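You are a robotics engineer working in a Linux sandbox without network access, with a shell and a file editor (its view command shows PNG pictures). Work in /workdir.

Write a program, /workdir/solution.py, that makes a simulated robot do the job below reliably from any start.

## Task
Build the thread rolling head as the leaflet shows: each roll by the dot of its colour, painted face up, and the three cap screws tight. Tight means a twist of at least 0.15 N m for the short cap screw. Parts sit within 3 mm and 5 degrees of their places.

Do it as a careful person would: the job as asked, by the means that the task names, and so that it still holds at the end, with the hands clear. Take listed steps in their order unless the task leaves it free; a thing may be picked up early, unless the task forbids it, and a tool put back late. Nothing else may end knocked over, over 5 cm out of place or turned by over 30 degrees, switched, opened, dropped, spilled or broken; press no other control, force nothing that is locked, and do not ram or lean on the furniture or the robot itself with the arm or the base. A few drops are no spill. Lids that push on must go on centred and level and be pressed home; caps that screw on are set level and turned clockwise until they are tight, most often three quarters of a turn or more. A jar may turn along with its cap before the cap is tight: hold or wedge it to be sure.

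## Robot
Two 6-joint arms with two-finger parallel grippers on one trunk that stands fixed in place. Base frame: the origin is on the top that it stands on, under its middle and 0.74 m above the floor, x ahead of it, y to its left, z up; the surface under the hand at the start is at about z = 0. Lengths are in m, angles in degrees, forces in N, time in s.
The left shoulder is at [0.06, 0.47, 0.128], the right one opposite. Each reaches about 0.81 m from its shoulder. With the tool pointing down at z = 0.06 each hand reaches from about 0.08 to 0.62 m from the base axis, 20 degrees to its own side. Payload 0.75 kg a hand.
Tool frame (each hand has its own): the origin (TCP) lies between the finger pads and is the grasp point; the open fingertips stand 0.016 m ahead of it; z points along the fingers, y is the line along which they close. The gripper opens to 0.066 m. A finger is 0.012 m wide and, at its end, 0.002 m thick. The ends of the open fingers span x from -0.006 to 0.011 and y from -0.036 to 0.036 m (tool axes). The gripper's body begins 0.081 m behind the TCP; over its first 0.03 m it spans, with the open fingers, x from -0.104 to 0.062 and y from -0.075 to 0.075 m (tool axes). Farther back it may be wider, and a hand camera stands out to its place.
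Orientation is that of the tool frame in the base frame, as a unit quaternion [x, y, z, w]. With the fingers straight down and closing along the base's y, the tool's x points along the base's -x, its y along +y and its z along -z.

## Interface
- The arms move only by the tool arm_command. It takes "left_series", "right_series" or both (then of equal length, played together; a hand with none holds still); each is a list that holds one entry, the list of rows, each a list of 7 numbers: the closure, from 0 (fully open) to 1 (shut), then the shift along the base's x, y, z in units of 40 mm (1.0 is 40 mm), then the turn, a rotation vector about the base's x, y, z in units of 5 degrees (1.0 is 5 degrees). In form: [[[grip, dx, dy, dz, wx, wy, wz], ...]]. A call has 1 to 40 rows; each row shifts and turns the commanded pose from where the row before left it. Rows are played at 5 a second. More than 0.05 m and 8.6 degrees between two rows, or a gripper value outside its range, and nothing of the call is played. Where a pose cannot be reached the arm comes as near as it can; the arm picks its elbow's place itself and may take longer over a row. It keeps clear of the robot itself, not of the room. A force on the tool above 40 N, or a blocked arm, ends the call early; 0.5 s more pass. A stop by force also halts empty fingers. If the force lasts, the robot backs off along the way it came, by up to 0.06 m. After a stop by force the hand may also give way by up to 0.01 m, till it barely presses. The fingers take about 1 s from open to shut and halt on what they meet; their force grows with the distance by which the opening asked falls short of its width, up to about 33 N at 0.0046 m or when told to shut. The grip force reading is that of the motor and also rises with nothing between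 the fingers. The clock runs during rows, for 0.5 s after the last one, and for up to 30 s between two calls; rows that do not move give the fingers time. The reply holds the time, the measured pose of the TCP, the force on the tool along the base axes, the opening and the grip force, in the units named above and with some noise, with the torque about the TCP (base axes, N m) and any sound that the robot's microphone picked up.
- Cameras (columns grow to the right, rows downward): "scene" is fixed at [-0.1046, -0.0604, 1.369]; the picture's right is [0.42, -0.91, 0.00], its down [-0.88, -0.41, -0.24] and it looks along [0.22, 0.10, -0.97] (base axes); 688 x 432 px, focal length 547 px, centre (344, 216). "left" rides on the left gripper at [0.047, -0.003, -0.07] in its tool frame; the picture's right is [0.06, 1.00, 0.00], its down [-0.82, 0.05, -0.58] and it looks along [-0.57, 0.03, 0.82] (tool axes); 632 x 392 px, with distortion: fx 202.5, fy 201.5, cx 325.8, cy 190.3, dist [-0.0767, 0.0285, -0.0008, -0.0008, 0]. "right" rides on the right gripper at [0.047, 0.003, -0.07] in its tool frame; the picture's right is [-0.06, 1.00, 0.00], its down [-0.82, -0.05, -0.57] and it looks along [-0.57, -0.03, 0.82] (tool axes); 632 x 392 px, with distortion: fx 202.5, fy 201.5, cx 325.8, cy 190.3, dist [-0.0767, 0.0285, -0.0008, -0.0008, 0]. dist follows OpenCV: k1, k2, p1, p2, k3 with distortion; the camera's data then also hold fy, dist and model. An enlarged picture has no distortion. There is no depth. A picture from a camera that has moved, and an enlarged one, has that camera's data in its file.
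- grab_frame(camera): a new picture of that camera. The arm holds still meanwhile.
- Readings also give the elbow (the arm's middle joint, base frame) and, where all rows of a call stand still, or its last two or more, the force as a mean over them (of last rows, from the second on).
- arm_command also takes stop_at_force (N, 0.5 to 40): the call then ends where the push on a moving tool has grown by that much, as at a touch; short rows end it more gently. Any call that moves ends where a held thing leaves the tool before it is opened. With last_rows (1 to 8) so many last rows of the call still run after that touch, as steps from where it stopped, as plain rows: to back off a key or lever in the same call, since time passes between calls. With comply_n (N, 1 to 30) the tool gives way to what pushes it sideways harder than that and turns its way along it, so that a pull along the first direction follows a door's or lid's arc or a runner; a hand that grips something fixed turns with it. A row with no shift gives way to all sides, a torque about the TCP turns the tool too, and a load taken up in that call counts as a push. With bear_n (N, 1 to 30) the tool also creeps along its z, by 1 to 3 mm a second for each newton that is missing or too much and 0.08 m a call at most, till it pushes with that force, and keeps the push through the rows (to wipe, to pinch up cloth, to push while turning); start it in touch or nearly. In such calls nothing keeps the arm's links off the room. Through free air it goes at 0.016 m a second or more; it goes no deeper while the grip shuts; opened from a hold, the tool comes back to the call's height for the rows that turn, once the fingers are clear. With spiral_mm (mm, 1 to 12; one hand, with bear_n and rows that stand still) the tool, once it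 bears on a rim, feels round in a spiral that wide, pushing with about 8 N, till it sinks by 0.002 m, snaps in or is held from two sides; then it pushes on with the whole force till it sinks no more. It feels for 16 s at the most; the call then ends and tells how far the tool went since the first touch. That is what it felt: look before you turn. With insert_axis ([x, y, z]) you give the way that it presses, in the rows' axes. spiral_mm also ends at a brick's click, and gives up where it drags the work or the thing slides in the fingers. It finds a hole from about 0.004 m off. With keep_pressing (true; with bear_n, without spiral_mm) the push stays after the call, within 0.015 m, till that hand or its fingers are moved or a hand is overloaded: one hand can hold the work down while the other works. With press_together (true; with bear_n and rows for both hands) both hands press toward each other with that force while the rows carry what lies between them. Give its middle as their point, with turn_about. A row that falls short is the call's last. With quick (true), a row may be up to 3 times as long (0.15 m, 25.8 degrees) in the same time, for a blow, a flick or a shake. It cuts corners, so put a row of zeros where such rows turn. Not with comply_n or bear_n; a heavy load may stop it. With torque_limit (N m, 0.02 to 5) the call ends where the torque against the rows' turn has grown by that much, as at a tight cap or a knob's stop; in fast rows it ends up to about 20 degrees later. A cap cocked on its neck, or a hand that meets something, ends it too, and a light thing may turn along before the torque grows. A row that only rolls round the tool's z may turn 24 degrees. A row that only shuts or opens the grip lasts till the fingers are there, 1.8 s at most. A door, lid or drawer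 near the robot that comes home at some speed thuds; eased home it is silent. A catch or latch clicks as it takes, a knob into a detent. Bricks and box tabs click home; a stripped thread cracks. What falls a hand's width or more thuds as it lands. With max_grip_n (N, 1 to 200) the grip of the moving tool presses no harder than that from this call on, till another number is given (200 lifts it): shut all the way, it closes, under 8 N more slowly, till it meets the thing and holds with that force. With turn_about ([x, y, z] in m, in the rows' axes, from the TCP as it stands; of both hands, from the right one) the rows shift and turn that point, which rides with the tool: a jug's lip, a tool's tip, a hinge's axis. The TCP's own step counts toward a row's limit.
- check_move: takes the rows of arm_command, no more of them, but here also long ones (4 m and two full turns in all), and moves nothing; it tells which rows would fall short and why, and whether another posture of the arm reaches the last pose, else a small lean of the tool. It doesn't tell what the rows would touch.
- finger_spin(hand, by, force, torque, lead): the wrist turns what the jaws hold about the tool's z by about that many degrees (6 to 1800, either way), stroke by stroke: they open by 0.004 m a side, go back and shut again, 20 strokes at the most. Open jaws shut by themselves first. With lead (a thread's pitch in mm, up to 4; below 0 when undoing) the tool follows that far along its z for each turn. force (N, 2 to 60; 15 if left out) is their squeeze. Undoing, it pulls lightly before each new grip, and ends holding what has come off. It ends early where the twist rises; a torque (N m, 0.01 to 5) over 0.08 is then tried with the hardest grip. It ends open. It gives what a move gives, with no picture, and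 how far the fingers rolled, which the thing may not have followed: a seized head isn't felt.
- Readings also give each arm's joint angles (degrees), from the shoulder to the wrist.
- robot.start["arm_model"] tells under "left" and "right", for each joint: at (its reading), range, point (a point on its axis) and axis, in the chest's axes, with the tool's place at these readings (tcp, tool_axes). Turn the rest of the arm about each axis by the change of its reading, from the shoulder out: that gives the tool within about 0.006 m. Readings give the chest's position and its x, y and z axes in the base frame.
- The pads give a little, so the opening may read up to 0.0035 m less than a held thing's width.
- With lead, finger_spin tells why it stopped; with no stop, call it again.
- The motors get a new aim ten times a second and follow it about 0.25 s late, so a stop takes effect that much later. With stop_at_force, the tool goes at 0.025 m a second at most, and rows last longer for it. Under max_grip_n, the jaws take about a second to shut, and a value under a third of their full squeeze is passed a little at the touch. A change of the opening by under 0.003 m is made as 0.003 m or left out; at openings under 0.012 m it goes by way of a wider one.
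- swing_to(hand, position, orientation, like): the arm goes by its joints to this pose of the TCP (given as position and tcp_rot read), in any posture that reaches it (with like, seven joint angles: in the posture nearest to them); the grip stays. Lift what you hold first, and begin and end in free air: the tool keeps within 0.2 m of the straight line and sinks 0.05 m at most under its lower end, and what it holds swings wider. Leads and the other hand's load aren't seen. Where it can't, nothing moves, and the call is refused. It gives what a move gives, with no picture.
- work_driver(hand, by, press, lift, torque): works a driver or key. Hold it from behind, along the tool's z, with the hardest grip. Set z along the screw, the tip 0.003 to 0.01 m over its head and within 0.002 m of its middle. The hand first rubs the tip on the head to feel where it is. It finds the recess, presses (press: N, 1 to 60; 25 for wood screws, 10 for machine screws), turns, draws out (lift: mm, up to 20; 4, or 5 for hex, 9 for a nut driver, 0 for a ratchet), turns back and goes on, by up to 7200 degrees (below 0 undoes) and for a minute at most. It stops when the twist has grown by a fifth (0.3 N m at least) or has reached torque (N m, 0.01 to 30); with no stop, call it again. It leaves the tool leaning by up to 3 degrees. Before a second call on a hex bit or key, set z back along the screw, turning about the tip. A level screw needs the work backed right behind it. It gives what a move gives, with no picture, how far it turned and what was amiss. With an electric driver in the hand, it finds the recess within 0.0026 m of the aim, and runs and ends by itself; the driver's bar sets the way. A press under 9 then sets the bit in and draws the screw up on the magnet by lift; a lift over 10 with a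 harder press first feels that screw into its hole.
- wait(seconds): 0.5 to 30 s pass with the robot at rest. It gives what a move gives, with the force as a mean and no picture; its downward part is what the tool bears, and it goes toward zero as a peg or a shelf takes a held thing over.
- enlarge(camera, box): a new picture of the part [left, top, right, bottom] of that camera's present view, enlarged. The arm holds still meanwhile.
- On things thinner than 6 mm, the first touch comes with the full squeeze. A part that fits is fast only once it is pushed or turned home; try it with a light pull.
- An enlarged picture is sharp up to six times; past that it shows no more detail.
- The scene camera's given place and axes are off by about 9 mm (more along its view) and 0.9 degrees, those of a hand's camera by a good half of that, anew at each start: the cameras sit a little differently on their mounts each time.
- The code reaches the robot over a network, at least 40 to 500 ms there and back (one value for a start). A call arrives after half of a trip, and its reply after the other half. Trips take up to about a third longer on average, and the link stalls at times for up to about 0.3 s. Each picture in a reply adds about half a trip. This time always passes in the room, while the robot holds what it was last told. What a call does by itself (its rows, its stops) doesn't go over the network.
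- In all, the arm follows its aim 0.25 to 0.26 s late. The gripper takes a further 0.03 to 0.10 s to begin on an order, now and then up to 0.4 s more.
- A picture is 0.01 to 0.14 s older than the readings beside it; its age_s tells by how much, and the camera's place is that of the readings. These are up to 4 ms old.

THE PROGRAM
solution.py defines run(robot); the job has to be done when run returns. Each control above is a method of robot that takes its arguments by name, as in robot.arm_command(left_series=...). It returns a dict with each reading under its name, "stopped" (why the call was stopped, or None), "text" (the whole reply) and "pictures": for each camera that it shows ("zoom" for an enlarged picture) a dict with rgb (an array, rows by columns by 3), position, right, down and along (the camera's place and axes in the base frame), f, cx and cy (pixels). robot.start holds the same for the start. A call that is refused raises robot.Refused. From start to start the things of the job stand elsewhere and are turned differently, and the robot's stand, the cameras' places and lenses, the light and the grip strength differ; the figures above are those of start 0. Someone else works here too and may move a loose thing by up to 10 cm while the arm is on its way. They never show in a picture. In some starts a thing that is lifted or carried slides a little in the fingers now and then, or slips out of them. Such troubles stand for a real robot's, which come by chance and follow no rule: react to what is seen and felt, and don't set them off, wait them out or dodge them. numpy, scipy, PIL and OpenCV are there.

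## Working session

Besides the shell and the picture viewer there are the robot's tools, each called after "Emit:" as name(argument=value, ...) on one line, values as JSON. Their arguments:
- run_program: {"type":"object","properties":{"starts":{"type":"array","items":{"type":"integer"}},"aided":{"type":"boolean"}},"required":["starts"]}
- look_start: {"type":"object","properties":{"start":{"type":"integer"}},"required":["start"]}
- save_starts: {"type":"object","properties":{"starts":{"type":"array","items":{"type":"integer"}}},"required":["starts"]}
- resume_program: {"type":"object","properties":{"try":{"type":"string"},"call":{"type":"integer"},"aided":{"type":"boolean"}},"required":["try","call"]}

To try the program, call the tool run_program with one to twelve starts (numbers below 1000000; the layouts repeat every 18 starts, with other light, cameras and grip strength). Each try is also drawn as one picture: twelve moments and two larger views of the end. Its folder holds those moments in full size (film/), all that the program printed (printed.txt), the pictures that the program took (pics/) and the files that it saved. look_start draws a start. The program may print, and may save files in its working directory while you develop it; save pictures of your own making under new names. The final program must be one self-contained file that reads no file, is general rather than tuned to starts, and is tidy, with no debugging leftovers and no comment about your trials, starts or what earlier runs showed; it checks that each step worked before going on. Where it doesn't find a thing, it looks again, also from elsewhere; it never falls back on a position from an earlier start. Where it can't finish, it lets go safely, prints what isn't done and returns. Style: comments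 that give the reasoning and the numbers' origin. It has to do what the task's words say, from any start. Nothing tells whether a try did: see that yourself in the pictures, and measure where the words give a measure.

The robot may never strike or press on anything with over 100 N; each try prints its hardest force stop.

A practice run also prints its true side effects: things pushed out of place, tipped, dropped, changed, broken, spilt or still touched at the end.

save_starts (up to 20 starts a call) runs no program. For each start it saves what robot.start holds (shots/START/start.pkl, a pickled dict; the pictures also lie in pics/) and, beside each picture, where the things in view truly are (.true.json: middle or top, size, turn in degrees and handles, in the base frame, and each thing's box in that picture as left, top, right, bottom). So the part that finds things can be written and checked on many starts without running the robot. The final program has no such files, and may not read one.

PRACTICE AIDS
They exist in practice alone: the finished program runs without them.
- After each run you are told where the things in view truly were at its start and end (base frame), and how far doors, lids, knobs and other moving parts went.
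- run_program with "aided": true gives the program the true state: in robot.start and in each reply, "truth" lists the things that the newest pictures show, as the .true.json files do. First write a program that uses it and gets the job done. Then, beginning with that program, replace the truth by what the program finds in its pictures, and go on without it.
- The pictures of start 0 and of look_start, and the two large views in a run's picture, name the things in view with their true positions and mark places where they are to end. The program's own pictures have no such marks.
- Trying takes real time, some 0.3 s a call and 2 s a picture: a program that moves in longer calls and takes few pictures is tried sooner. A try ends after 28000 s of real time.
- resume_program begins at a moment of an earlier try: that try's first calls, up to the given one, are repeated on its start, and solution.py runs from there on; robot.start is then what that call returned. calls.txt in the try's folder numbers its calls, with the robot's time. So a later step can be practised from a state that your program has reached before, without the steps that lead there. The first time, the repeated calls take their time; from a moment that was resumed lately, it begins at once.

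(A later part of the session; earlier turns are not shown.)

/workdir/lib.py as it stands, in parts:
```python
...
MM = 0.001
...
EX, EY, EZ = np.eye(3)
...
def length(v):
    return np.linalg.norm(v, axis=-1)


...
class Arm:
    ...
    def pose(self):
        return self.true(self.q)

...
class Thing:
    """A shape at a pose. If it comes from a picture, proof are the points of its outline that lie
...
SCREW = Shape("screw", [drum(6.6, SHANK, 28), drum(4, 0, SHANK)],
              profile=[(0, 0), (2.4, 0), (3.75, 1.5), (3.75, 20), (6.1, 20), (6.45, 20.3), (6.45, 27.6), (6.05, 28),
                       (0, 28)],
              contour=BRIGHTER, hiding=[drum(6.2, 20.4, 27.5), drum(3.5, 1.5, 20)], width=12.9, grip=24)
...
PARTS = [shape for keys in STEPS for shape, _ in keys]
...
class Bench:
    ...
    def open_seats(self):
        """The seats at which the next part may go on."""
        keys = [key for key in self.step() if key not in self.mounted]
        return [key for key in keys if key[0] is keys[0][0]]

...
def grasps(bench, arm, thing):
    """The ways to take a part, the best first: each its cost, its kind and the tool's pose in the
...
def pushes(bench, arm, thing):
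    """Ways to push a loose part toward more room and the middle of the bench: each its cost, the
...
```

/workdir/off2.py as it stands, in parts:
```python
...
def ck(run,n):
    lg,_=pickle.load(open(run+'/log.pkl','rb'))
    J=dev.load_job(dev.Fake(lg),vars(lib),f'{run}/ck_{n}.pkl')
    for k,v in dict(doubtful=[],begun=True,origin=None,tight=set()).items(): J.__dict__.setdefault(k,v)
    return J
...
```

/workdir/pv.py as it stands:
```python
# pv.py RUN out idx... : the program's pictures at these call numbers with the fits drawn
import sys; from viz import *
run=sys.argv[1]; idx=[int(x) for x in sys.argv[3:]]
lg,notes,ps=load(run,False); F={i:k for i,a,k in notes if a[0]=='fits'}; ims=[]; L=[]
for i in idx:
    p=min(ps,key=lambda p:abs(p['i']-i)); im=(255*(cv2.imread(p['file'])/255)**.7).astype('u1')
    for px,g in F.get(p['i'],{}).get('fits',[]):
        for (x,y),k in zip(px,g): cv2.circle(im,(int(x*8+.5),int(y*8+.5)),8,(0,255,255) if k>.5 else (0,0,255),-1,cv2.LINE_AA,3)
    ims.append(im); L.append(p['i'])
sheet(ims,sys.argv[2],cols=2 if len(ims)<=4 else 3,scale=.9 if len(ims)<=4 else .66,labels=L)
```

```bash
cd /workdir; cat src/p3_shapes.py; cat off2.py; cat t7b.py
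```

```text
# ---------------------------------------------------------------- shapes
# Sizes are in mm, measured on close pictures. Each part's frame has its origin in the middle of
# its underside and z up, as the part sits in the finished head.

def taper(*sections):
    """A solid through rectangles, each given as z, (x from, to), (y from, to), in mm."""
    return Solid(np.array([(x, y, z) for z, xs, ys in sections for x in xs for y in ys]) * MM)


# The hand in the tool frame. The fingers close in toward their tips, so that is where they pinch.
FINGER = taper((16, (-2, 9), (0, 2.5)), (-35, (-24, 24), (4, 24)), (-52, (-30, 28), (6, 28)),
               (-81, (-22, 22), (8, 28)))
PINCH = np.array([3.0, 0, 13]) * MM
HAND = [brick((-24, 24), (-75, 75), (-111, -79)),           # the rail
        brick((20, 64), (-12, 12), (-90, -64)),             # the camera
        brick((-110, -20), (-26, 26), (-140, -88)),         # the housing opposite it
        drum(38, -240, -110, count=8)]                      # the wrist


def fingers(opening):
    return [FINGER.at(Pose(side * opening / 2 * EY, np.diag([1, side, 1]))) for side in (1, -1)]


class Shape:
    """What a kind of thing looks like and what room it takes.

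    top and under are the edges on its upper and lower faces, profile is that of a turned part
    (contour: how its colour differs from the mat's), and hiding are solids that may hide its own
    edges. A part to be handled has the width that the fingers grip, at the height grip. paint is
    the colour of a roll's top.
    """

    def __init__(self, name, solids, top=(), under=(), profile=None, contour=ANY, hiding=(), width=0, grip=0,
                 paint=None):
        self.name, self.solids, self.hiding = name, list(solids), list(hiding)
        self.top, self.under = (np.vstack([np.zeros((0, 4, 3)), *edges]) for edges in (top, under))
        self.profile, self.contour, self.paint = profile, contour, paint
        self.width, self.grip = width * MM, grip * MM * EZ
        self.corners = np.vstack([s.corners for s in self.solids])
        self.height = self.corners[:, 2].max()
        self.middle = self.height / 2 * EZ

    def outline(self, eye):
        edges = [self.top[self.top[:, 0, 2] < eye[2]], self.under[self.under[:, 0, 2] > eye[2]]]
        return np.vstack(edges + ([silhouette(self.profile, eye, self.contour)] if self.profile else []))

    @cached_property
    def skin(self):
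        return np.vstack([s.skin(5 * MM) for s in self.solids])


class Thing:
    """A shape at a pose. If it comes from a picture, proof are the points of its outline that lie
    on real edges, support is their share of the visible ones, seen the share that is visible, and
    scale the pixels per metre."""

    def __init__(self, shape, pose, support=0.0, seen=0.0, scale=0.0, proof=np.zeros((0, 3))):
        self.shape, self.pose, self.support, self.seen, self.proof = shape, pose, support, seen, proof
        self.quality = support**2 * seen * scale
        self.centre = pose(shape.middle)

    def is_like(self, other):
        """Whether two sightings show the same. A spindle's ends are alike."""
        along = self.pose.axis @ other.pose.axis
        return (self.shape is other.shape and length(self.centre - other.centre) < 6 * MM
                and (abs(along) if self.shape is SPINDLE else along) > np.cos(20 * DEG))

    @cached_property
    def corners(self):
        return self.pose(self.shape.corners)

    @cached_property
    def solids(self):
        return [s.at(self.pose) for s in self.shape.solids]

    @cached_property
    def obstacles(self):
        """Its solids down to the bench: what is clear of these can go straight up."""
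        return [s.with_shadow() for s in self.solids]


BODY_TOP, POST_TOP = 34.0, 69.2
JOURNAL, SPINDLE_LENGTH, RING_HEIGHT, ROLL_HEIGHT, PLATE_TOP, SHANK = 13.0, 61.0, 8.5, 26.0, 8.0, 20.0
BLOCK_TOP, BLOCK_FLOOR = 22.0, 5.0
THIRDS = np.arange(3) * 2 * np.pi / 3
PAINTS = ("red", "blue", "yellow")      # the dots, counter-clockwise from the body's x
DOTS, SEATS, POSTS = (r * heading(THIRDS)[:, :2] for r in (49, 28, -45))
# The way from grey or green toward each colour: brightness, red less green, blue less green.
TOWARD = {"red": unit([0, 1, 0.1]), "blue": unit([0, -0.3, 1]), "yellow": unit([0.3, 0.4, -0.9]),
          "grey": unit([0, 0.9, 0.4])}

BODY = Shape("body", [drum(57, 0, BODY_TOP)] + [drum(7.7, BODY_TOP, POST_TOP, c) for c in POSTS],
             top=[circle(55.85, BODY_TOP, count=72), circle(12.8, BODY_TOP, change=BRIGHTER)]
             + [circle(6.0, BODY_TOP, c, -TOWARD[paint]) for c, paint in zip(DOTS, PAINTS)]
             + [circle(6.05, BODY_TOP, c, BRIGHTER) for c in SEATS]
             + [circle(r, POST_TOP, c, change) for c in POSTS for r, change in ((7.5, DARKER), (4.85, BRIGHTER))],
             hiding=[drum(8, BODY_TOP, POST_TOP - 1, c) for c in POSTS])

SPINDLE = Shape("spindle", [drum(7, JOURNAL, 48), drum(5, 0, SPINDLE_LENGTH)],
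                top=[circle(3.8, SPINDLE_LENGTH)], under=[circle(3.8, 0)],
                profile=[(0, 0), (3.8, 0), (4.9, 1.1), (4.9, 13), (6.2, 13), (6.9, 13.7), (6.9, 47.3), (6.2, 48),
                         (4.9, 48), (4.9, 59.9), (3.8, 61), (0, 61)],
                hiding=[drum(6.7, 14, 47), drum(4.7, 1.5, 59.5)], width=13.8, grip=35)

RING = Shape("ring", [drum(13, 0, RING_HEIGHT)],
             top=[circle(12.5, RING_HEIGHT, change=-TOWARD["yellow"], count=40),
                  circle(8.0, RING_HEIGHT, change=TOWARD["yellow"], count=40)],
             width=25.8, grip=5.5)
# In the fingers its face may mirror the dark hand; then its contour and its bore show it better.
RING_CONTOUR = Shape("ring", RING.solids, contour=-TOWARD["yellow"],
                     profile=[(7.3, 7.8), (7.3, 0.9), (8, 0.2), (12.2, 0.2), (12.75, 0.7), (12.75, 8), (12.2, 8.5),
                              (8, 8.5), (7.3, 7.8), (7.3, 0.9)])

ROLLS = [Shape(paint + " roll", [drum(18, 0, ROLL_HEIGHT)],
               top=[circle(15.45, ROLL_HEIGHT, change=-TOWARD[paint], count=48),
                    circle(8.5, ROLL_HEIGHT, change=TOWARD[paint], count=40)],
               under=[circle(7.2, 0, change=BRIGHTER, count=40)],
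               profile=[(0, 0), (15.6, 0), (17.9, 2.5), (17.9, 23.5), (15.6, 26), (0, 26)],
               contour=-TOWARD["grey"], width=35.8, grip=17, paint=paint) for paint in PAINTS]

# A flat corner beside each spindle's hole, a blunt one round each screw's.
PLATE_CORNERS = np.array([(about(EZ, a + b) @ (x, y, 0))[:2] for a in THIRDS for b, x, y in
                          ((0, 40.1, 0), (np.pi / 3, 53.9, -6), (np.pi / 3, 55.55, 0), (np.pi / 3, 53.9, 6))])
PLATE = Shape("plate", [Solid(np.array([(*c, z) for c in PLATE_CORNERS for z in (0, PLATE_TOP)]) * MM),
                        drum(18.2, PLATE_TOP, 22)],
              top=[polygon(PLATE_CORNERS, PLATE_TOP, DARKER)] + [circle(4.75, PLATE_TOP, c, BRIGHTER) for c in POSTS]
              + [circle(5.45, PLATE_TOP, c, BRIGHTER) for c in SEATS],
              profile=[(0, PLATE_TOP), (18.1, PLATE_TOP), (18.1, 22), (0, 22)], contour=BRIGHTER,
              hiding=[drum(17.6, PLATE_TOP + 0.5, 21.5)], width=36.2, grip=15.5)

SCREW = Shape("screw", [drum(6.6, SHANK, 28), drum(4, 0, SHANK)],
              profile=[(0, 0), (2.4, 0), (3.75, 1.5), (3.75, 20), (6.1, 20), (6.45, 20.3), (6.45, 27.6), (6.05, 28),
                       (0, 28)],
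              contour=BRIGHTER, hiding=[drum(6.2, 20.4, 27.5), drum(3.5, 1.5, 20)], width=12.9, grip=24)


def block(holds, half, holes, more=()):
    """A block with clipped corners, 44 mm wide; holes are its places for the parts it holds, along its x."""
    corners = [(half, -19), (half, 19), (half - 3, 22), (3 - half, 22),
               (-half, 19), (-half, -19), (3 - half, -22), (half - 3, -22)]
    shape = Shape(holds.name + " block", [brick((-half, half), (-22, 22), (0, BLOCK_TOP)), *more],
                  [polygon(corners, BLOCK_TOP, DARKER)])
    shape.half, shape.holds, shape.holes = half * MM, holds, [Pose(np.array([x, 0, BLOCK_FLOOR]) * MM) for x in holes]
    return shape


SPINDLE_BLOCK = block(SPINDLE, 65.8, (-44, 0, 44))
# The hex key stands in a tube at the +x end, its handle across the block; it may lean a little.
KEY = np.array([66, 0, 116]) * MM
SCREW_BLOCK = block(SCREW, 87.8, (-66, -22, 22),
                    [drum(8, BLOCK_TOP, 105, (66, 0)), brick((54, 78), (-39, 39), (104, 126))])
# The leaflet leans back from its front edge (along y) on a stand.
LEAFLET = Shape("leaflet", [taper((0, (-3, 200), (-225, 225)), (3, (-3, 200), (-225, 225)), (260, (170, 200), (-225, 225)))])
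# Until the bench has been seen, anything up to the key's height may stand anywhere on it, and the
# leaflet right behind that.
UNSEEN = Shape("unseen", [brick((-200, 900), (-900, 900), (0, 130)),
                          taper((0, (430, 900), (-900, 900)), (400, (690, 900), (-900, 900)))])
# The robot's own trunk, and the stand of either arm.
TRUNK = Shape("trunk", [drum(62, 0, 600, count=8)])
STAND = Shape("arm's stand", [drum(112, 0, 15, count=12), drum(75, 0, 130, count=8)])


def resting(shape, place, yaw=0.0, tilt=0.0):
    """The pose of a shape that rests on the bench with its middle over place, its top tilted
    toward yaw."""
    R = about(EZ, yaw) @ about(EY, tilt)
    middle = R @ shape.middle
    return Pose((place[0] - middle[0], place[1] - middle[1], -(shape.corners @ R[2]).min()), R)


SCREW_TILT = 81 * DEG       # a lying screw rests on the rim of its head and on its tip


def lying(pose):
    return abs(pose.axis[2]) < 0.5


def upright_at(shape, place):
    """The poses in which a part can stand at a place."""
    return [resting(shape, place, yaw) for yaw in np.arange(4 if shape is PLATE else 1) * 30 * DEG]


def lying_at(shape, place, step=45 * DEG):
    """The poses in which a part can lie on its side at a place."""
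    yaws = [] if shape in (RING, PLATE) else np.arange(0, 359 * DEG, step)
    return [resting(shape, place, yaw, SCREW_TILT if shape is SCREW else np.pi / 2) for yaw in yaws]


def overturned_at(shape, place):
    """The poses in which a part can stand on its head at a place, if that makes a difference."""
    return [] if shape in (RING, SPINDLE) else [resting(shape, place, pose.yaw, np.pi) for pose in upright_at(shape, place)]
"""offline: planning calls on checkpoints"""
from lib import *; import lib, dev, pickle, time
def ck(run,n):
    lg,_=pickle.load(open(run+'/log.pkl','rb'))
    J=dev.load_job(dev.Fake(lg),vars(lib),f'{run}/ck_{n}.pkl')
    for k,v in dict(doubtful=[],begun=True,origin=None,tight=set()).items(): J.__dict__.setdefault(k,v)
    return J
if __name__=='__main__':
    for n in (53,138,245,265,307):
        J=ck('runs/017_start6',n); keys=J.bench.open_seats(); t=time.time()
        cost,arm,thing,hold=J.choose(keys); print(keys[0][0].name,cost,arm.name,time.time()-t)
        if cost>25:
            J.take=lambda *a:None; J.set_down=lambda *a:None; print(J.hand_over(keys,cost),time.time()-t); continue
        arm.held=Thing(thing.shape,hold.inverse()); arm.opening=thing.shape.width; c,l,ab=J.way_on(arm,keys[0]); v=vantage(J.bench,arm,ab); print(c,(v.p-ab.p)/MM,time.time()-t)
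        J.set_down=lambda a,p:print('aside',p.p,p.axis); J.put_aside(arm); print(time.time()-t)
        J.gets_to=lambda a,p:print(a.name,(p*a.mount).p-J.bench.head.pose.p); arm.held=None; list(J.close_ups(J.bench.head.pose(.05*EZ),.06)); print(time.time()-t)
from t7 import *
for run,n,b in (('runs/028_start77',278,342),('runs/028_start75',154,216),('runs/028_start78',236,300),('runs/028_start76',246,300),('runs/028_start72',292,360)):
    J=ck(run,n); J.hunches=[]; J.followed=[]; J.mirages=[]; J.robot.say=lambda *a:(print('   ',s.p['i'],*[np.round(x,2) if isinstance(x,(np.ndarray,float)) else x for x in a]) if a[0].strip() in('hunch','fallen') else None)
    lg,notes,A,S=shots(run,lambda p:n<p['i']<b)
    for a in A.values(): a.robot.say=lambda *a:None
    for a in J.arms: a.held=None
    for t in J.bench.blocks(): pass
    J.bench.forget(); J.take_in(S[:18]); print(run,n,[s.name for s in J.fallen()],{tuple(t['centre']) for l in lg[n+4:b] for t in l[2].get('truth') or [] if t['name']=='roll spindle'}); L=list(J.bench.ledges()); k=0; t0=time.time()
    for s in S:
        if not J.fallen(): break
        if s.p['tag']=='ledge' and k<12: J.look_for_fallen([s],L[k//4]); k+=1
        else: J.look_for_fallen([s])
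    print(time.time()-t0)
```

```bash
cd /workdir; cat t7.py viz.py | head -70; python3 pv.py runs/030_start210 v/a.png 279 281 284 288 290 292; python3 pv.py runs/030_start211 v/b.png 311 313 316 320 322 324
```

```text
# offline: the search for fallen parts on logged pictures
from viz import *; from off2 import ck
import sys
def go(run,n,b):
    J=ck(run,n); J.hunches=[]; J.followed=[]; J.mirages=[]; J.robot.say=lambda *a:(print('   ',*[np.round(x,2) if isinstance(x,(np.ndarray,float)) else x for x in a]) if a[0].strip() in('hunch','fallen') else None)
    lg,notes,A,S=shots(run,lambda p:n<p['i']<b)
    for a in A.values(): a.robot.say=lambda *a:None
    for a in J.arms: a.held=None
    J.bench.forget(); J.take_in(S[:18]); print(run,n,[s.name for s in J.fallen()])
    for s in S:
        if not J.fallen(): print('  done at',s.p['i']); break
        J.look_for_fallen([s])
    return J
if __name__=='__main__':
    go('runs/028_start72',292,421); go('runs/028_start77',278,411); go('runs/028_start78',169,235)
    for r,n in (('runs/028_start73',375),('runs/028_start74',297)):
        J=go(r,n,n+46); keys=J.bench.open_seats(); c,arm,thing,hold=J.choose(keys); print('  choose',c,arm.name,hold and (thing.pose*hold).axis)
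        if c>25:
            J.take=lambda *a:None; J.robot.say=lambda *a:print(*a); print(J.hand_over(keys,c))
from lib import *; from dev import *
def shots(run,pick=lambda p:True,cal=None):
    lg,notes,ps=load(run); A={h:Arm(Fake(lg),h) for h in ('left','right')}; out=[]
    C=pickle.load(open('v/cals.pkl','rb')).get(run,{})
    for i,a,k in notes:
        if a[0]=='cal' and 'base' in k: C[a[1]]=k
    for h,k in (C.items() if cal!=False else ()): a=A[h]; a.offset=k['offset']; a.mount=Pose(*k['mount'][1:]); a.base=Pose(*k['base'][1:]); a.calibrated=True
    for p in ps:
        if p['cam'] not in A or not pick(p): continue
        a=A[p['cam']]; a.read(p['read']); s=Shot(p,a); s.p=p; out.append(s)
    return lg,notes,A,out
def draw(s,gamma=.8):
    im=(255*(s.rgb[:,:,::-1]/255)**gamma).astype('u1').copy()
    for px,g in getattr(s,'fits',[]):
        for (x,y),k in zip(px,g): cv2.circle(im,(int(x*8+.5),int(y*8+.5)),7,(0,255,255) if k>.5 else (0,0,255),-1,cv2.LINE_AA,3)
    return im
def wire(im,s,solid,col=(255,255,0)):
    if ((solid.corners-s.camera.p)@s.camera.axis).min()<.005: return
    cv2.polylines(im,[cv2.convexHull(s.project(solid.corners).astype('i4'))],True,col,1,cv2.LINE_AA)
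def sheet(ims,out,cols=3,scale=.7,labels=None):
    ims=[cv2.resize(i,(int(632*scale),int(392*scale)),interpolation=cv2.INTER_AREA) for i in ims]
    for k,i in enumerate(ims):
        if labels: cv2.putText(i,str(labels[k]),(3,13),0,.45,(255,255,255),1,cv2.LINE_AA)
    while len(ims)%cols: ims.append(0*ims[0])
    cv2.imwrite(out,np.vstack([np.hstack(ims[j:j+cols]) for j in range(0,len(ims),cols)]))
def truths(lg):
    T={}
    for n,kw,r,tag in lg[::-1]:
        for t in r.get('truth') or []: T[(t['name'],tuple(np.round(np.array(t['centre'])*200).tolist()))]=t
    o={}
    for (n,_),t in T.items(): o.setdefault(n,[]).append(t)
    return o

def rect(s,pose,z,half,ppm=4,grid=5):
    n=int(2*half*ppm); g=(np.arange(n)+.5)/ppm-half; X,Y=np.meshgrid(g,-g)
    px=s.project(pose(np.dstack([X,Y,0*X+z])*MM)).astype('f4'); im=cv2.remap(draw0(s),px[...,0],px[...,1],cv2.INTER_CUBIC); o=im.copy()
    for v in np.arange(-(half//grid)*grid,half,grid):
        k=int((v+half)*ppm); c=(0,0,255) if v==0 else (255,255,0) if v%(2*grid)==0 else (128,128,0); cv2.line(o,(k,0),(k,n),c,1); cv2.line(o,(0,k),(n,k),c,1)
    return cv2.addWeighted(im,.7,o,.3,0)
def draw0(s,gamma=.7): return (255*(s.rgb[:,:,::-1]/255)**gamma).astype('u1')
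```

View /workdir/v/a.png

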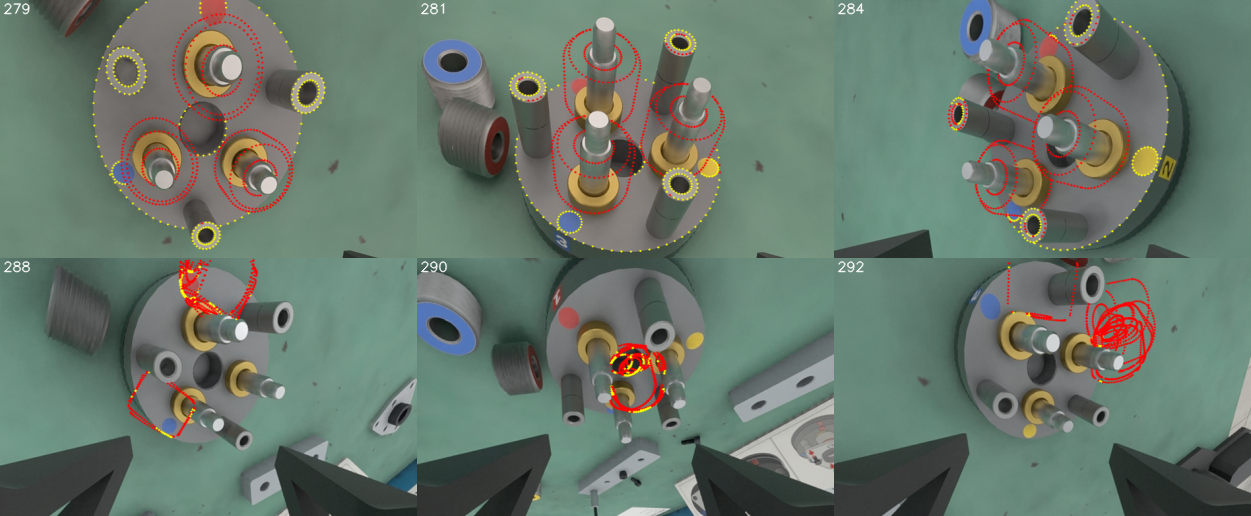

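View /workdir/v/b.png

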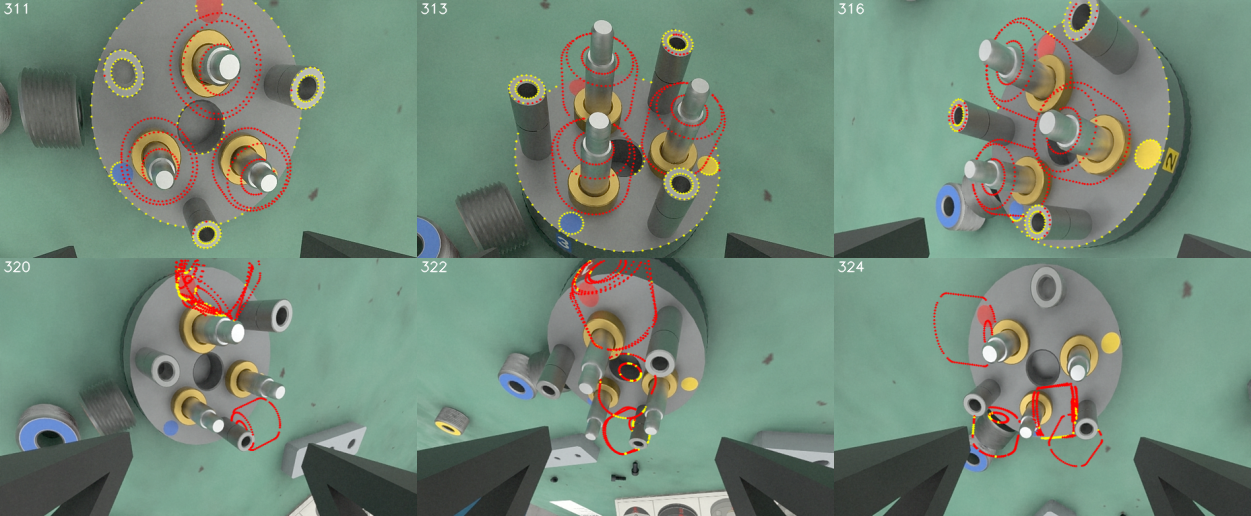

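```bash
cd /workdir; ls runs/030_start200/ck_7* runs/030_start203/ck_[679]*; sed -n '/^\[790/,/^\[822/p' runs/030_start200/say.txt | cut -c1-420 | head; python3 pv.py runs/030_start200 v/a.png 790 741 742 743; sed -n '/^\[916/,/^\[960/p' runs/030_start203/say.txt | cut -c1-420 | head -20;  python3 pv.py runs/030_start203 v/b.png 669 721 773 916 947 949
```

```text
runs/030_start200/ck_724.pkl
runs/030_start200/ck_73.pkl
runs/030_start200/ck_735.pkl
runs/030_start200/ck_764.pkl
runs/030_start200/ck_790.pkl
runs/030_start203/ck_613.pkl
runs/030_start203/ck_624.pkl
runs/030_start203/ck_667.pkl
runs/030_start203/ck_675.pkl
runs/030_start203/ck_719.pkl
runs/030_start203/ck_727.pkl
runs/030_start203/ck_73.pkl
runs/030_start203/ck_771.pkl
runs/030_start203/ck_779.pkl
runs/030_start203/ck_916.pkl
runs/030_start203/ck_959.pkl
runs/030_start203/ck_97.pkl
[790 1666s]   head 0.95 0.12 [ 0.2  0.3 -0. ] [-0.  -0.  -0.1]
[790 1666s]   play plate 0 0.81 0.62 [0.1 0.  0. ] [0.  0.1 0.3]
[790 1666s]   seated screw 1 0.89 0.68 [-0.2 -0.2  7.7] [ 5.1 -2.2 -0. ]
[790 1666s] TROUBLE the screw cannot be brought to the head
[820 1708s] survey: missing [] head [210.6  70.7   0.1] 0.94 leaflet(486,-19) leaflet(486,-6) screw block(372,-40) spindle block(311,191) screw(271,133)
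[820 1708s] STOCK []
[820 1708s] TROUBLE the screw cannot be brought to the head
[850 1753s] survey: missing [] head [210.5  70.5   0.1] 0.96 leaflet(486,-19) leaflet(486,-6) screw block(372,-40) spindle block(311,190) screw(271,133)
[850 1753s] STOCK []
[850 1753s] TROUBLE the screw cannot be brought to the head
[916 1775s]   play plate 0 0.91 0.29 [ 0.7 -0.2  0.3] [ 0.   0.1 -0.3]
[916 1775s]   seated screw 0 0.95 0.63 [-0.2 -0.4  7.4] [-0.1  0.  -0. ]
[916 1775s] TROUBLE the screw cannot be brought to the head
[946 1810s] survey: missing ['screw'] head [189.6  84.1   0.3] 0.97 leaflet(480,-101) leaflet(480,-99) screw block(319,-184) spindle block(314,147)
[948 1817s]   head 0.9 0.29 [ 0.3 -0.3 -0.5] [-0.  0.  0.]
[948 1817s]   play plate 0 0.82 0.68 [ 0.5 -0.   0.4] [ 0.1  0.  -0. ]
[948 1817s]   seated screw 0 0.8 0.28 [-0.1 -0.4  5.9] [0.7 1.7 0. ]
[948 1817s]   seated screw 1 1.0 0.67 [-0.1 -0.   7.3] [-0.2  0.8 -0. ]
[948 1817s]   seated screw 2 0.17 0.62 [-0.1 -0.3  5.3] [ 4.4 -0.1 -0. ]
[951 1826s]   head 0.97 0.35 [-0.1 -0.2  0.2] [-0.   0.   0.1]
[951 1826s]   play plate 0 0.87 0.75 [0.5 0.2 0. ] [-0.1  0.1 -0.3]
[951 1826s]   seated screw 2 0.16 0.62 [0.1 0.2 7.6] [ 0.3 -0.8 -0. ]
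[953 1830s]   head 1.0 0.35 [0.1 0.1 0.4] [ 0.  0. -0.]
[953 1830s]   play plate 0 0.91 0.76 [ 0.6  0.2 -0.1] [ 0.  -0.1 -0.3]
[953 1830s]   seated screw 2 0.02 0.64 [0.3 0.3 7.3] [ 0.5 -0.4  0. ]
[955 1832s]   perched? screw 0.48 0.59 [140.9  69.6  84.1] [-1.   0.   0.2]
[957 1836s]   perched? screw 0.44 0.9 [217.9  61.8  91.6] [-0. -0. -1.]
[959 1841s] STOCK []
[959 1841s] TROUBLE the screw cannot be brought to the head
[988 1870s] survey: missing ['screw'] head [189.4  83.9   0.4] 0.97 leaflet(480,-101) leaflet(480,-99) screw block(319,-183) spindle block(314,147)
```

View /workdir/v/a.png

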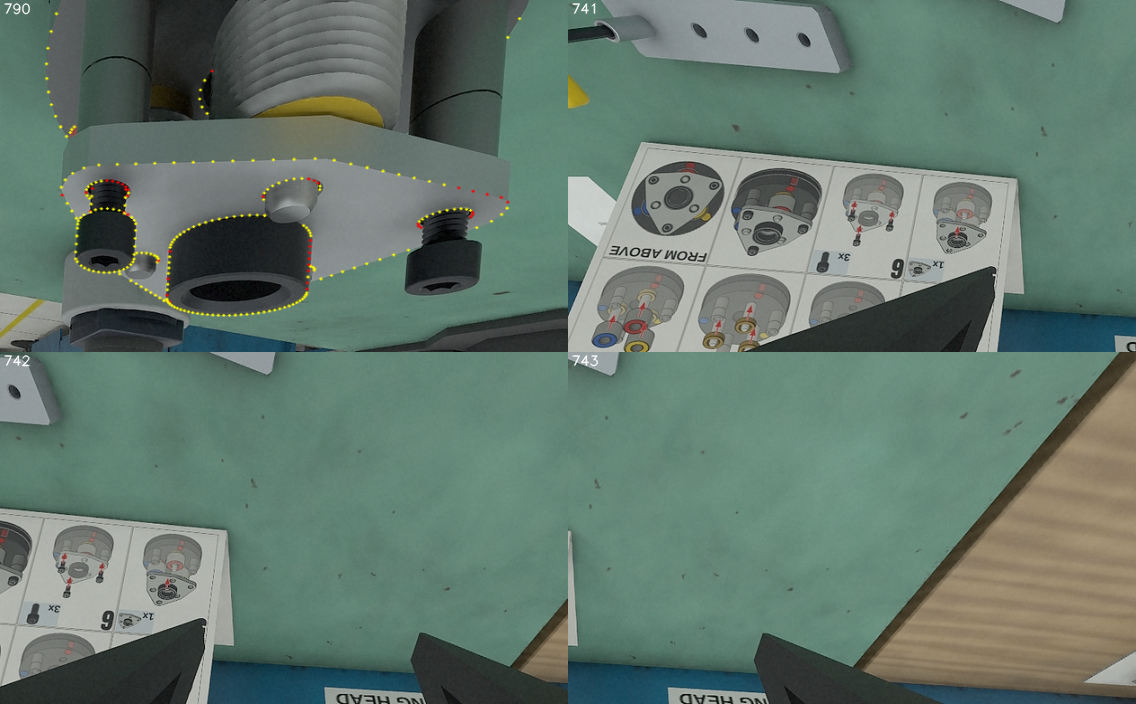

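View /workdir/v/b.png

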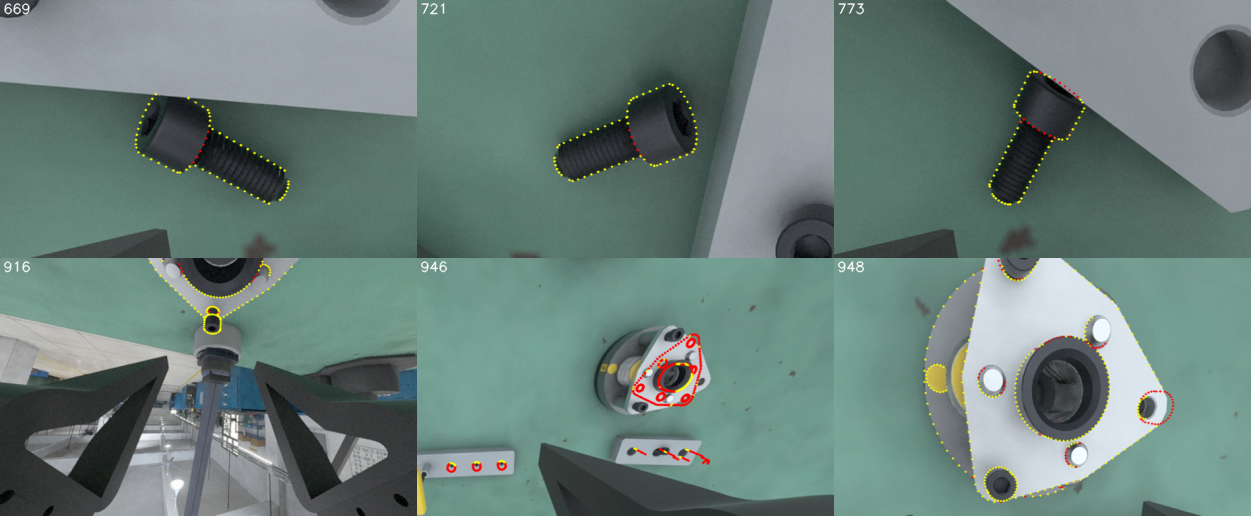

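```bash
cd /workdir; cat > t11.py <<'E'
from off2 import *
import lib
class Dropper(Job): pass
class Opener: pass
lib.Dropper=Dropper; lib.Opener=Opener
def show(run,n):
    J=ck(run,n); b=J.bench
    print(run,n,[(t.shape.name,np.round(t.centre/MM).tolist(),np.round(t.pose.axis,2).tolist(),round(t.support,2)) for t in b.things if t.shape in PARTS])
    return J
if __name__=='__main__':
  for run,n in (('runs/030_start200',820),('runs/030_start203',667),('runs/030_start203',719),('runs/030_start203',771),('runs/030_start203',959),('runs/030_start201',430)):
    J=show(run,n); b=J.bench
    for t in b.things:
        if t.shape is b.open_seats()[0][0]:
            for a in J.arms:
                g=grasps(b,a,t); P=[(round(c,1),np.round(s/MM)[:2].tolist()) for c,_,s in pushes(b,a,t)]
                print('  ',a.name,len(g),g and round(g[0][0],1),P)
E
python3 t11.py
```

```text
runs/030_start200 820 [('screw', [271.0, 133.0, 6.0], [-0.18, 0.97, 0.16], np.float64(0.79))]
   left 0 [] [(np.float64(inf), [-12.0, 43.0]), (np.float64(inf), [-22.0, 39.0]), (np.float64(inf), [-32.0, 32.0]), (np.float64(inf), [-39.0, 22.0]), (np.float64(inf), [-43.0, 12.0]), (np.float64(inf), [-0.0, -45.0])]
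   right 0 [] [(np.float64(inf), [-12.0, 43.0]), (np.float64(inf), [-22.0, 39.0]), (np.float64(inf), [-32.0, 32.0]), (np.float64(inf), [-39.0, 22.0]), (np.float64(inf), [-43.0, 12.0]), (np.float64(inf), [-0.0, -45.0])]
runs/030_start203 667 [('screw', [276.0, 127.0, 6.0], [0.56, 0.82, 0.16], np.float64(0.94)), ('screw', [148.0, 410.0, 6.0], [-0.7, -0.69, 0.16], np.float64(0.66))]
   left 0 [] [(np.float64(5.2), [0.0, 45.0]), (np.float64(inf), [-12.0, 43.0]), (np.float64(inf), [-22.0, 39.0]), (np.float64(inf), [-32.0, 32.0]), (np.float64(inf), [-39.0, 22.0]), (np.float64(inf), [-12.0, -43.0])]
   right 0 [] [(np.float64(inf), [0.0, 45.0]), (np.float64(inf), [-12.0, 43.0]), (np.float64(inf), [-22.0, 39.0]), (np.float64(inf), [-32.0, 32.0]), (np.float64(inf), [-39.0, 22.0]), (np.float64(inf), [-12.0, -43.0])]
   left 0 [] [(np.float64(inf), [12.0, -43.0]), (np.float64(inf), [23.0, -39.0]), (np.float64(inf), [32.0, -32.0]), (np.float64(inf), [39.0, -23.0]), (np.float64(inf), [43.0, -12.0])]
   right 0 [] [(np.float64(inf), [12.0, -43.0]), (np.float64(inf), [23.0, -39.0]), (np.float64(inf), [32.0, -32.0]), (np.float64(inf), [39.0, -23.0]), (np.float64(inf), [43.0, -12.0])]
runs/030_start203 719 [('screw', [273.0, 158.0, 6.0], [0.83, 0.54, 0.16], np.float64(0.93)), ('screw', [151.0, 413.0, 6.0], [0.71, 0.68, 0.16], np.float64(0.63))]
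   left 0 [] [(np.float64(3.7), [0.0, 45.0]), (np.float64(3.3), [-12.0, 43.0]), (np.float64(2.3), [-22.0, 39.0]), (np.float64(inf), [-32.0, 32.0]), (np.float64(inf), [-39.0, 22.0]), (np.float64(inf), [-43.0, 12.0]), (np.float64(inf), [-45.0, 0.0]), (np.float64(inf), [-43.0, -12.0]), (np.float64(2.3), [-12.0, -43.0])]
   right 0 [] [(np.float64(inf), [0.0, 45.0]), (np.float64(inf), [-12.0, 43.0]), (np.float64(inf), [-22.0, 39.0]), (np.float64(inf), [-32.0, 32.0]), (np.float64(inf), [-39.0, 22.0]), (np.float64(inf), [-43.0, 12.0]), (np.float64(inf), [-45.0, 0.0]), (np.float64(inf), [-43.0, -12.0]), (np.float64(inf), [-12.0, -43.0])]
   left 0 [] [(np.float64(inf), [45.0, 0.0]), (np.float64(inf), [43.0, 12.0]), (np.float64(inf), [-0.0, -45.0]), (np.float64(inf), [12.0, -43.0]), (np.float64(inf), [23.0, -39.0]), (np.float64(inf), [32.0, -32.0]), (np.float64(inf), [39.0, -23.0]), (np.float64(inf), [43.0, -12.0])]
   right 0 [] [(np.float64(inf), [45.0, 0.0]), (np.float64(inf), [43.0, 12.0]), (np.float64(inf), [-0.0, -45.0]), (np.float64(inf), [12.0, -43.0]), (np.float64(inf), [23.0, -39.0]), (np.float64(inf), [32.0, -32.0]), (np.float64(inf), [39.0, -23.0]), (np.float64(inf), [43.0, -12.0])]
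runs/030_start203 771 [('screw', [276.0, 129.0, 6.0], [0.99, 0.01, 0.16], np.float64(0.79)), ('screw', [152.0, 413.0, 6.0], [0.71, 0.69, 0.16], np.float64(0.68))]
   left 0 [] [(np.float64(4.8), [0.0, 45.0]), (np.float64(inf), [-12.0, 43.0]), (np.float64(inf), [-22.0, 39.0]), (np.float64(inf), [-32.0, 32.0]), (np.float64(inf), [-39.0, 22.0]), (np.float64(inf), [-43.0, 12.0]), (np.float64(inf), [-12.0, -43.0])]
   right 0 [] [(np.float64(inf), [0.0, 45.0]), (np.float64(inf), [-12.0, 43.0]), (np.float64(inf), [-22.0, 39.0]), (np.float64(inf), [-32.0, 32.0]), (np.float64(inf), [-39.0, 22.0]), (np.float64(inf), [-43.0, 12.0]), (np.float64(inf), [-12.0, -43.0])]
   left 0 [] [(np.float64(inf), [45.0, 0.0]), (np.float64(inf), [43.0, 12.0]), (np.float64(inf), [-0.0, -45.0]), (np.float64(inf), [12.0, -43.0]), (np.float64(inf), [23.0, -39.0]), (np.float64(inf), [32.0, -32.0]), (np.float64(inf), [39.0, -23.0]), (np.float64(inf), [43.0, -12.0])]
   right 0 [] [(np.float64(inf), [45.0, 0.0]), (np.float64(inf), [43.0, 12.0]), (np.float64(inf), [-0.0, -45.0]), (np.float64(inf), [12.0, -43.0]), (np.float64(inf), [23.0, -39.0]), (np.float64(inf), [32.0, -32.0]), (np.float64(inf), [39.0, -23.0]), (np.float64(inf), [43.0, -12.0])]
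runs/030_start203 959 [('screw', [154.0, 415.0, 6.0], [-0.71, -0.69, 0.16], np.float64(0.68))]
   left 0 [] [(np.float64(inf), [45.0, 0.0]), (np.float64(inf), [-0.0, -45.0]), (np.float64(inf), [12.0, -43.0]), (np.float64(inf), [23.0, -39.0]), (np.float64(inf), [32.0, -32.0]), (np.float64(inf), [39.0, -23.0]), (np.float64(inf), [43.0, -12.0])]
   right 0 [] [(np.float64(inf), [45.0, 0.0]), (np.float64(inf), [-0.0, -45.0]), (np.float64(inf), [12.0, -43.0]), (np.float64(inf), [23.0, -39.0]), (np.float64(inf), [32.0, -32.0]), (np.float64(inf), [39.0, -23.0]), (np.float64(inf), [43.0, -12.0])]
runs/030_start201 430 [('screw', [400.0, -180.0, 6.0], [0.98, -0.09, 0.16], np.float64(0.99)), ('plate', [522.0, 385.0, 11.0], [-0.0, -0.0, 1.0], np.float64(0.99)), ('ring', [280.0, 300.0, 4.0], [0.0, 0.0, 1.0], np.float64(1.0)), ('screw', [232.0, 137.0, 6.0], [-0.73, -0.66, 0.16], np.float64(0.56)), ('red roll', [144.0, -175.0, 14.0], [-0.0, 0.0, 1.0], np.float64(0.82)), ('ring', [182.0, 337.0, 4.0], [0.0, 0.0, 1.0], np.float64(1.0)), ('yellow roll', [271.0, -144.0, 14.0], [0.0, 0.0, 1.0], np.float64(1.0)), ('screw', [426.0, -34.0, 20.0], [-0.0, 0.0, 1.0], np.float64(1.0)), ('ring', [176.0, 266.0, 4.0], [-0.0, -0.0, 1.0], np.float64(0.95)), ('screw', [349.0, 99.0, 6.0], [-0.48, 0.86, 0.16], np.float64(0.95)), ('blue roll', [148.0, 52.0, 14.0], [-0.0, -0.0, 1.0], np.float64(0.92)), ('spindle', [223.0, 118.0, 7.0], [0.74, 0.67, 0.0], 1.0)]
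   left 0 [] [(np.float64(inf), [45.0, 0.0]), (np.float64(inf), [43.0, 12.0]), (np.float64(3.2), [39.0, 22.0]), (np.float64(3.8), [-32.0, -32.0]), (np.float64(inf), [-23.0, -39.0]), (np.float64(inf), [-12.0, -43.0]), (np.float64(inf), [-0.0, -45.0]), (np.float64(inf), [12.0, -43.0]), (np.float64(inf), [23.0, -39.0]), (np.float64(inf), [32.0, -32.0]), (np.float64(inf), [39.0, -23.0]), (np.float64(inf), [43.0, -12.0])]
   right 0 [] [(np.float64(inf), [45.0, 0.0]), (np.float64(inf), [43.0, 12.0]), (np.float64(3.2), [39.0, 22.0]), (np.float64(inf), [-32.0, -32.0]), (np.float64(inf), [-23.0, -39.0]), (np.float64(inf), [-12.0, -43.0]), (np.float64(inf), [-0.0, -45.0]), (np.float64(inf), [12.0, -43.0]), (np.float64(inf), [23.0, -39.0]), (np.float64(inf), [32.0, -32.0]), (np.float64(inf), [39.0, -23.0]), (np.float64(inf), [43.0, -12.0])]
```

```bash
cd /workdir; cat > t12.py <<'E'
from t11 import *
import copy
for run,n in (('runs/030_start200',820),('runs/030_start203',667),('runs/030_start203',719),('runs/030_start203',771),('runs/030_start201',430)):
    J=ck(run,n); b=J.bench; print(run,n)
    if '201' in run: b.things=[t for t in b.things if t.support>.57 or t.shape not in PARTS]
    t=[t for t in b.things if t.shape is b.open_seats()[0][0]][0]
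    for w,g in ([(12.9,24),(7.6,14),(7.6,9),(7.6,4)] if t.shape is SCREW else [(13.8,35),(13.8,18),(13.8,44),(9.8,6),(9.8,55)]):
      for tt in (10,6):
        lib.TO_TAKE=tt*MM
        s=copy.copy(t.shape); s.width=w*MM; s.grip=g*MM*EZ; u=Thing(s,t.pose); b.things=[x for x in b.things if length(x.centre-t.centre)>.001]+[u]
        print('  ',w,g,tt,[(len(G),G and round(G[0][0],1)) for G in (grasps(b,a,u) for a in J.arms)])
E
python3 t12.py
```

```text
runs/030_start200 820
   12.9 24 10 [(0, []), (0, [])]
   12.9 24 6 [(0, []), (0, [])]
   7.6 14 10 [(0, []), (0, [])]
   7.6 14 6 [(0, []), (0, [])]
   7.6 9 10 [(0, []), (0, [])]
   7.6 9 6 [(0, []), (0, [])]
   7.6 4 10 [(0, []), (0, [])]
   7.6 4 6 [(0, []), (0, [])]
runs/030_start203 667
   12.9 24 10 [(0, []), (0, [])]
   12.9 24 6 [(0, []), (0, [])]
   7.6 14 10 [(0, []), (0, [])]
   7.6 14 6 [(0, []), (0, [])]
   7.6 9 10 [(0, []), (0, [])]
   7.6 9 6 [(0, []), (0, [])]
   7.6 4 10 [(0, []), (0, [])]
   7.6 4 6 [(1, np.float64(14.6)), (0, [])]
runs/030_start203 719
   12.9 24 10 [(0, []), (0, [])]
   12.9 24 6 [(0, []), (0, [])]
   7.6 14 10 [(1, np.float64(13.3)), (0, [])]
   7.6 14 6 [(2, np.float64(13.0)), (0, [])]
   7.6 9 10 [(7, np.float64(3.7)), (0, [])]
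   7.6 9 6 [(9, np.float64(3.7)), (0, [])]
   7.6 4 10 [(7, np.float64(4.0)), (0, [])]
   7.6 4 6 [(9, np.float64(4.0)), (0, [])]
runs/030_start203 771
   12.9 24 10 [(0, []), (0, [])]
   12.9 24 6 [(0, []), (0, [])]
   7.6 14 10 [(3, np.float64(4.8)), (0, [])]
   7.6 14 6 [(1, np.float64(13.3)), (0, [])]
   7.6 9 10 [(8, np.float64(4.1)), (0, [])]
   7.6 9 6 [(8, np.float64(4.1)), (0, [])]
   7.6 4 10 [(8, np.float64(3.9)), (0, [])]
   7.6 4 6 [(11, np.float64(3.9)), (0, [])]
runs/030_start201 430
   13.8 35 10 [(0, []), (0, [])]
   13.8 35 6 [(0, []), (0, [])]
   13.8 18 10 [(0, []), (0, [])]
   13.8 18 6 [(0, []), (0, [])]
   13.8 44 10 [(0, []), (0, [])]
   13.8 44 6 [(0, []), (0, [])]
   9.8 6 10 [(0, []), (0, [])]
   9.8 6 6 [(0, []), (0, [])]
   9.8 55 10 [(5, np.float64(10.5)), (0, [])]
   9.8 55 6 [(6, np.float64(9.3)), (0, [])]
```

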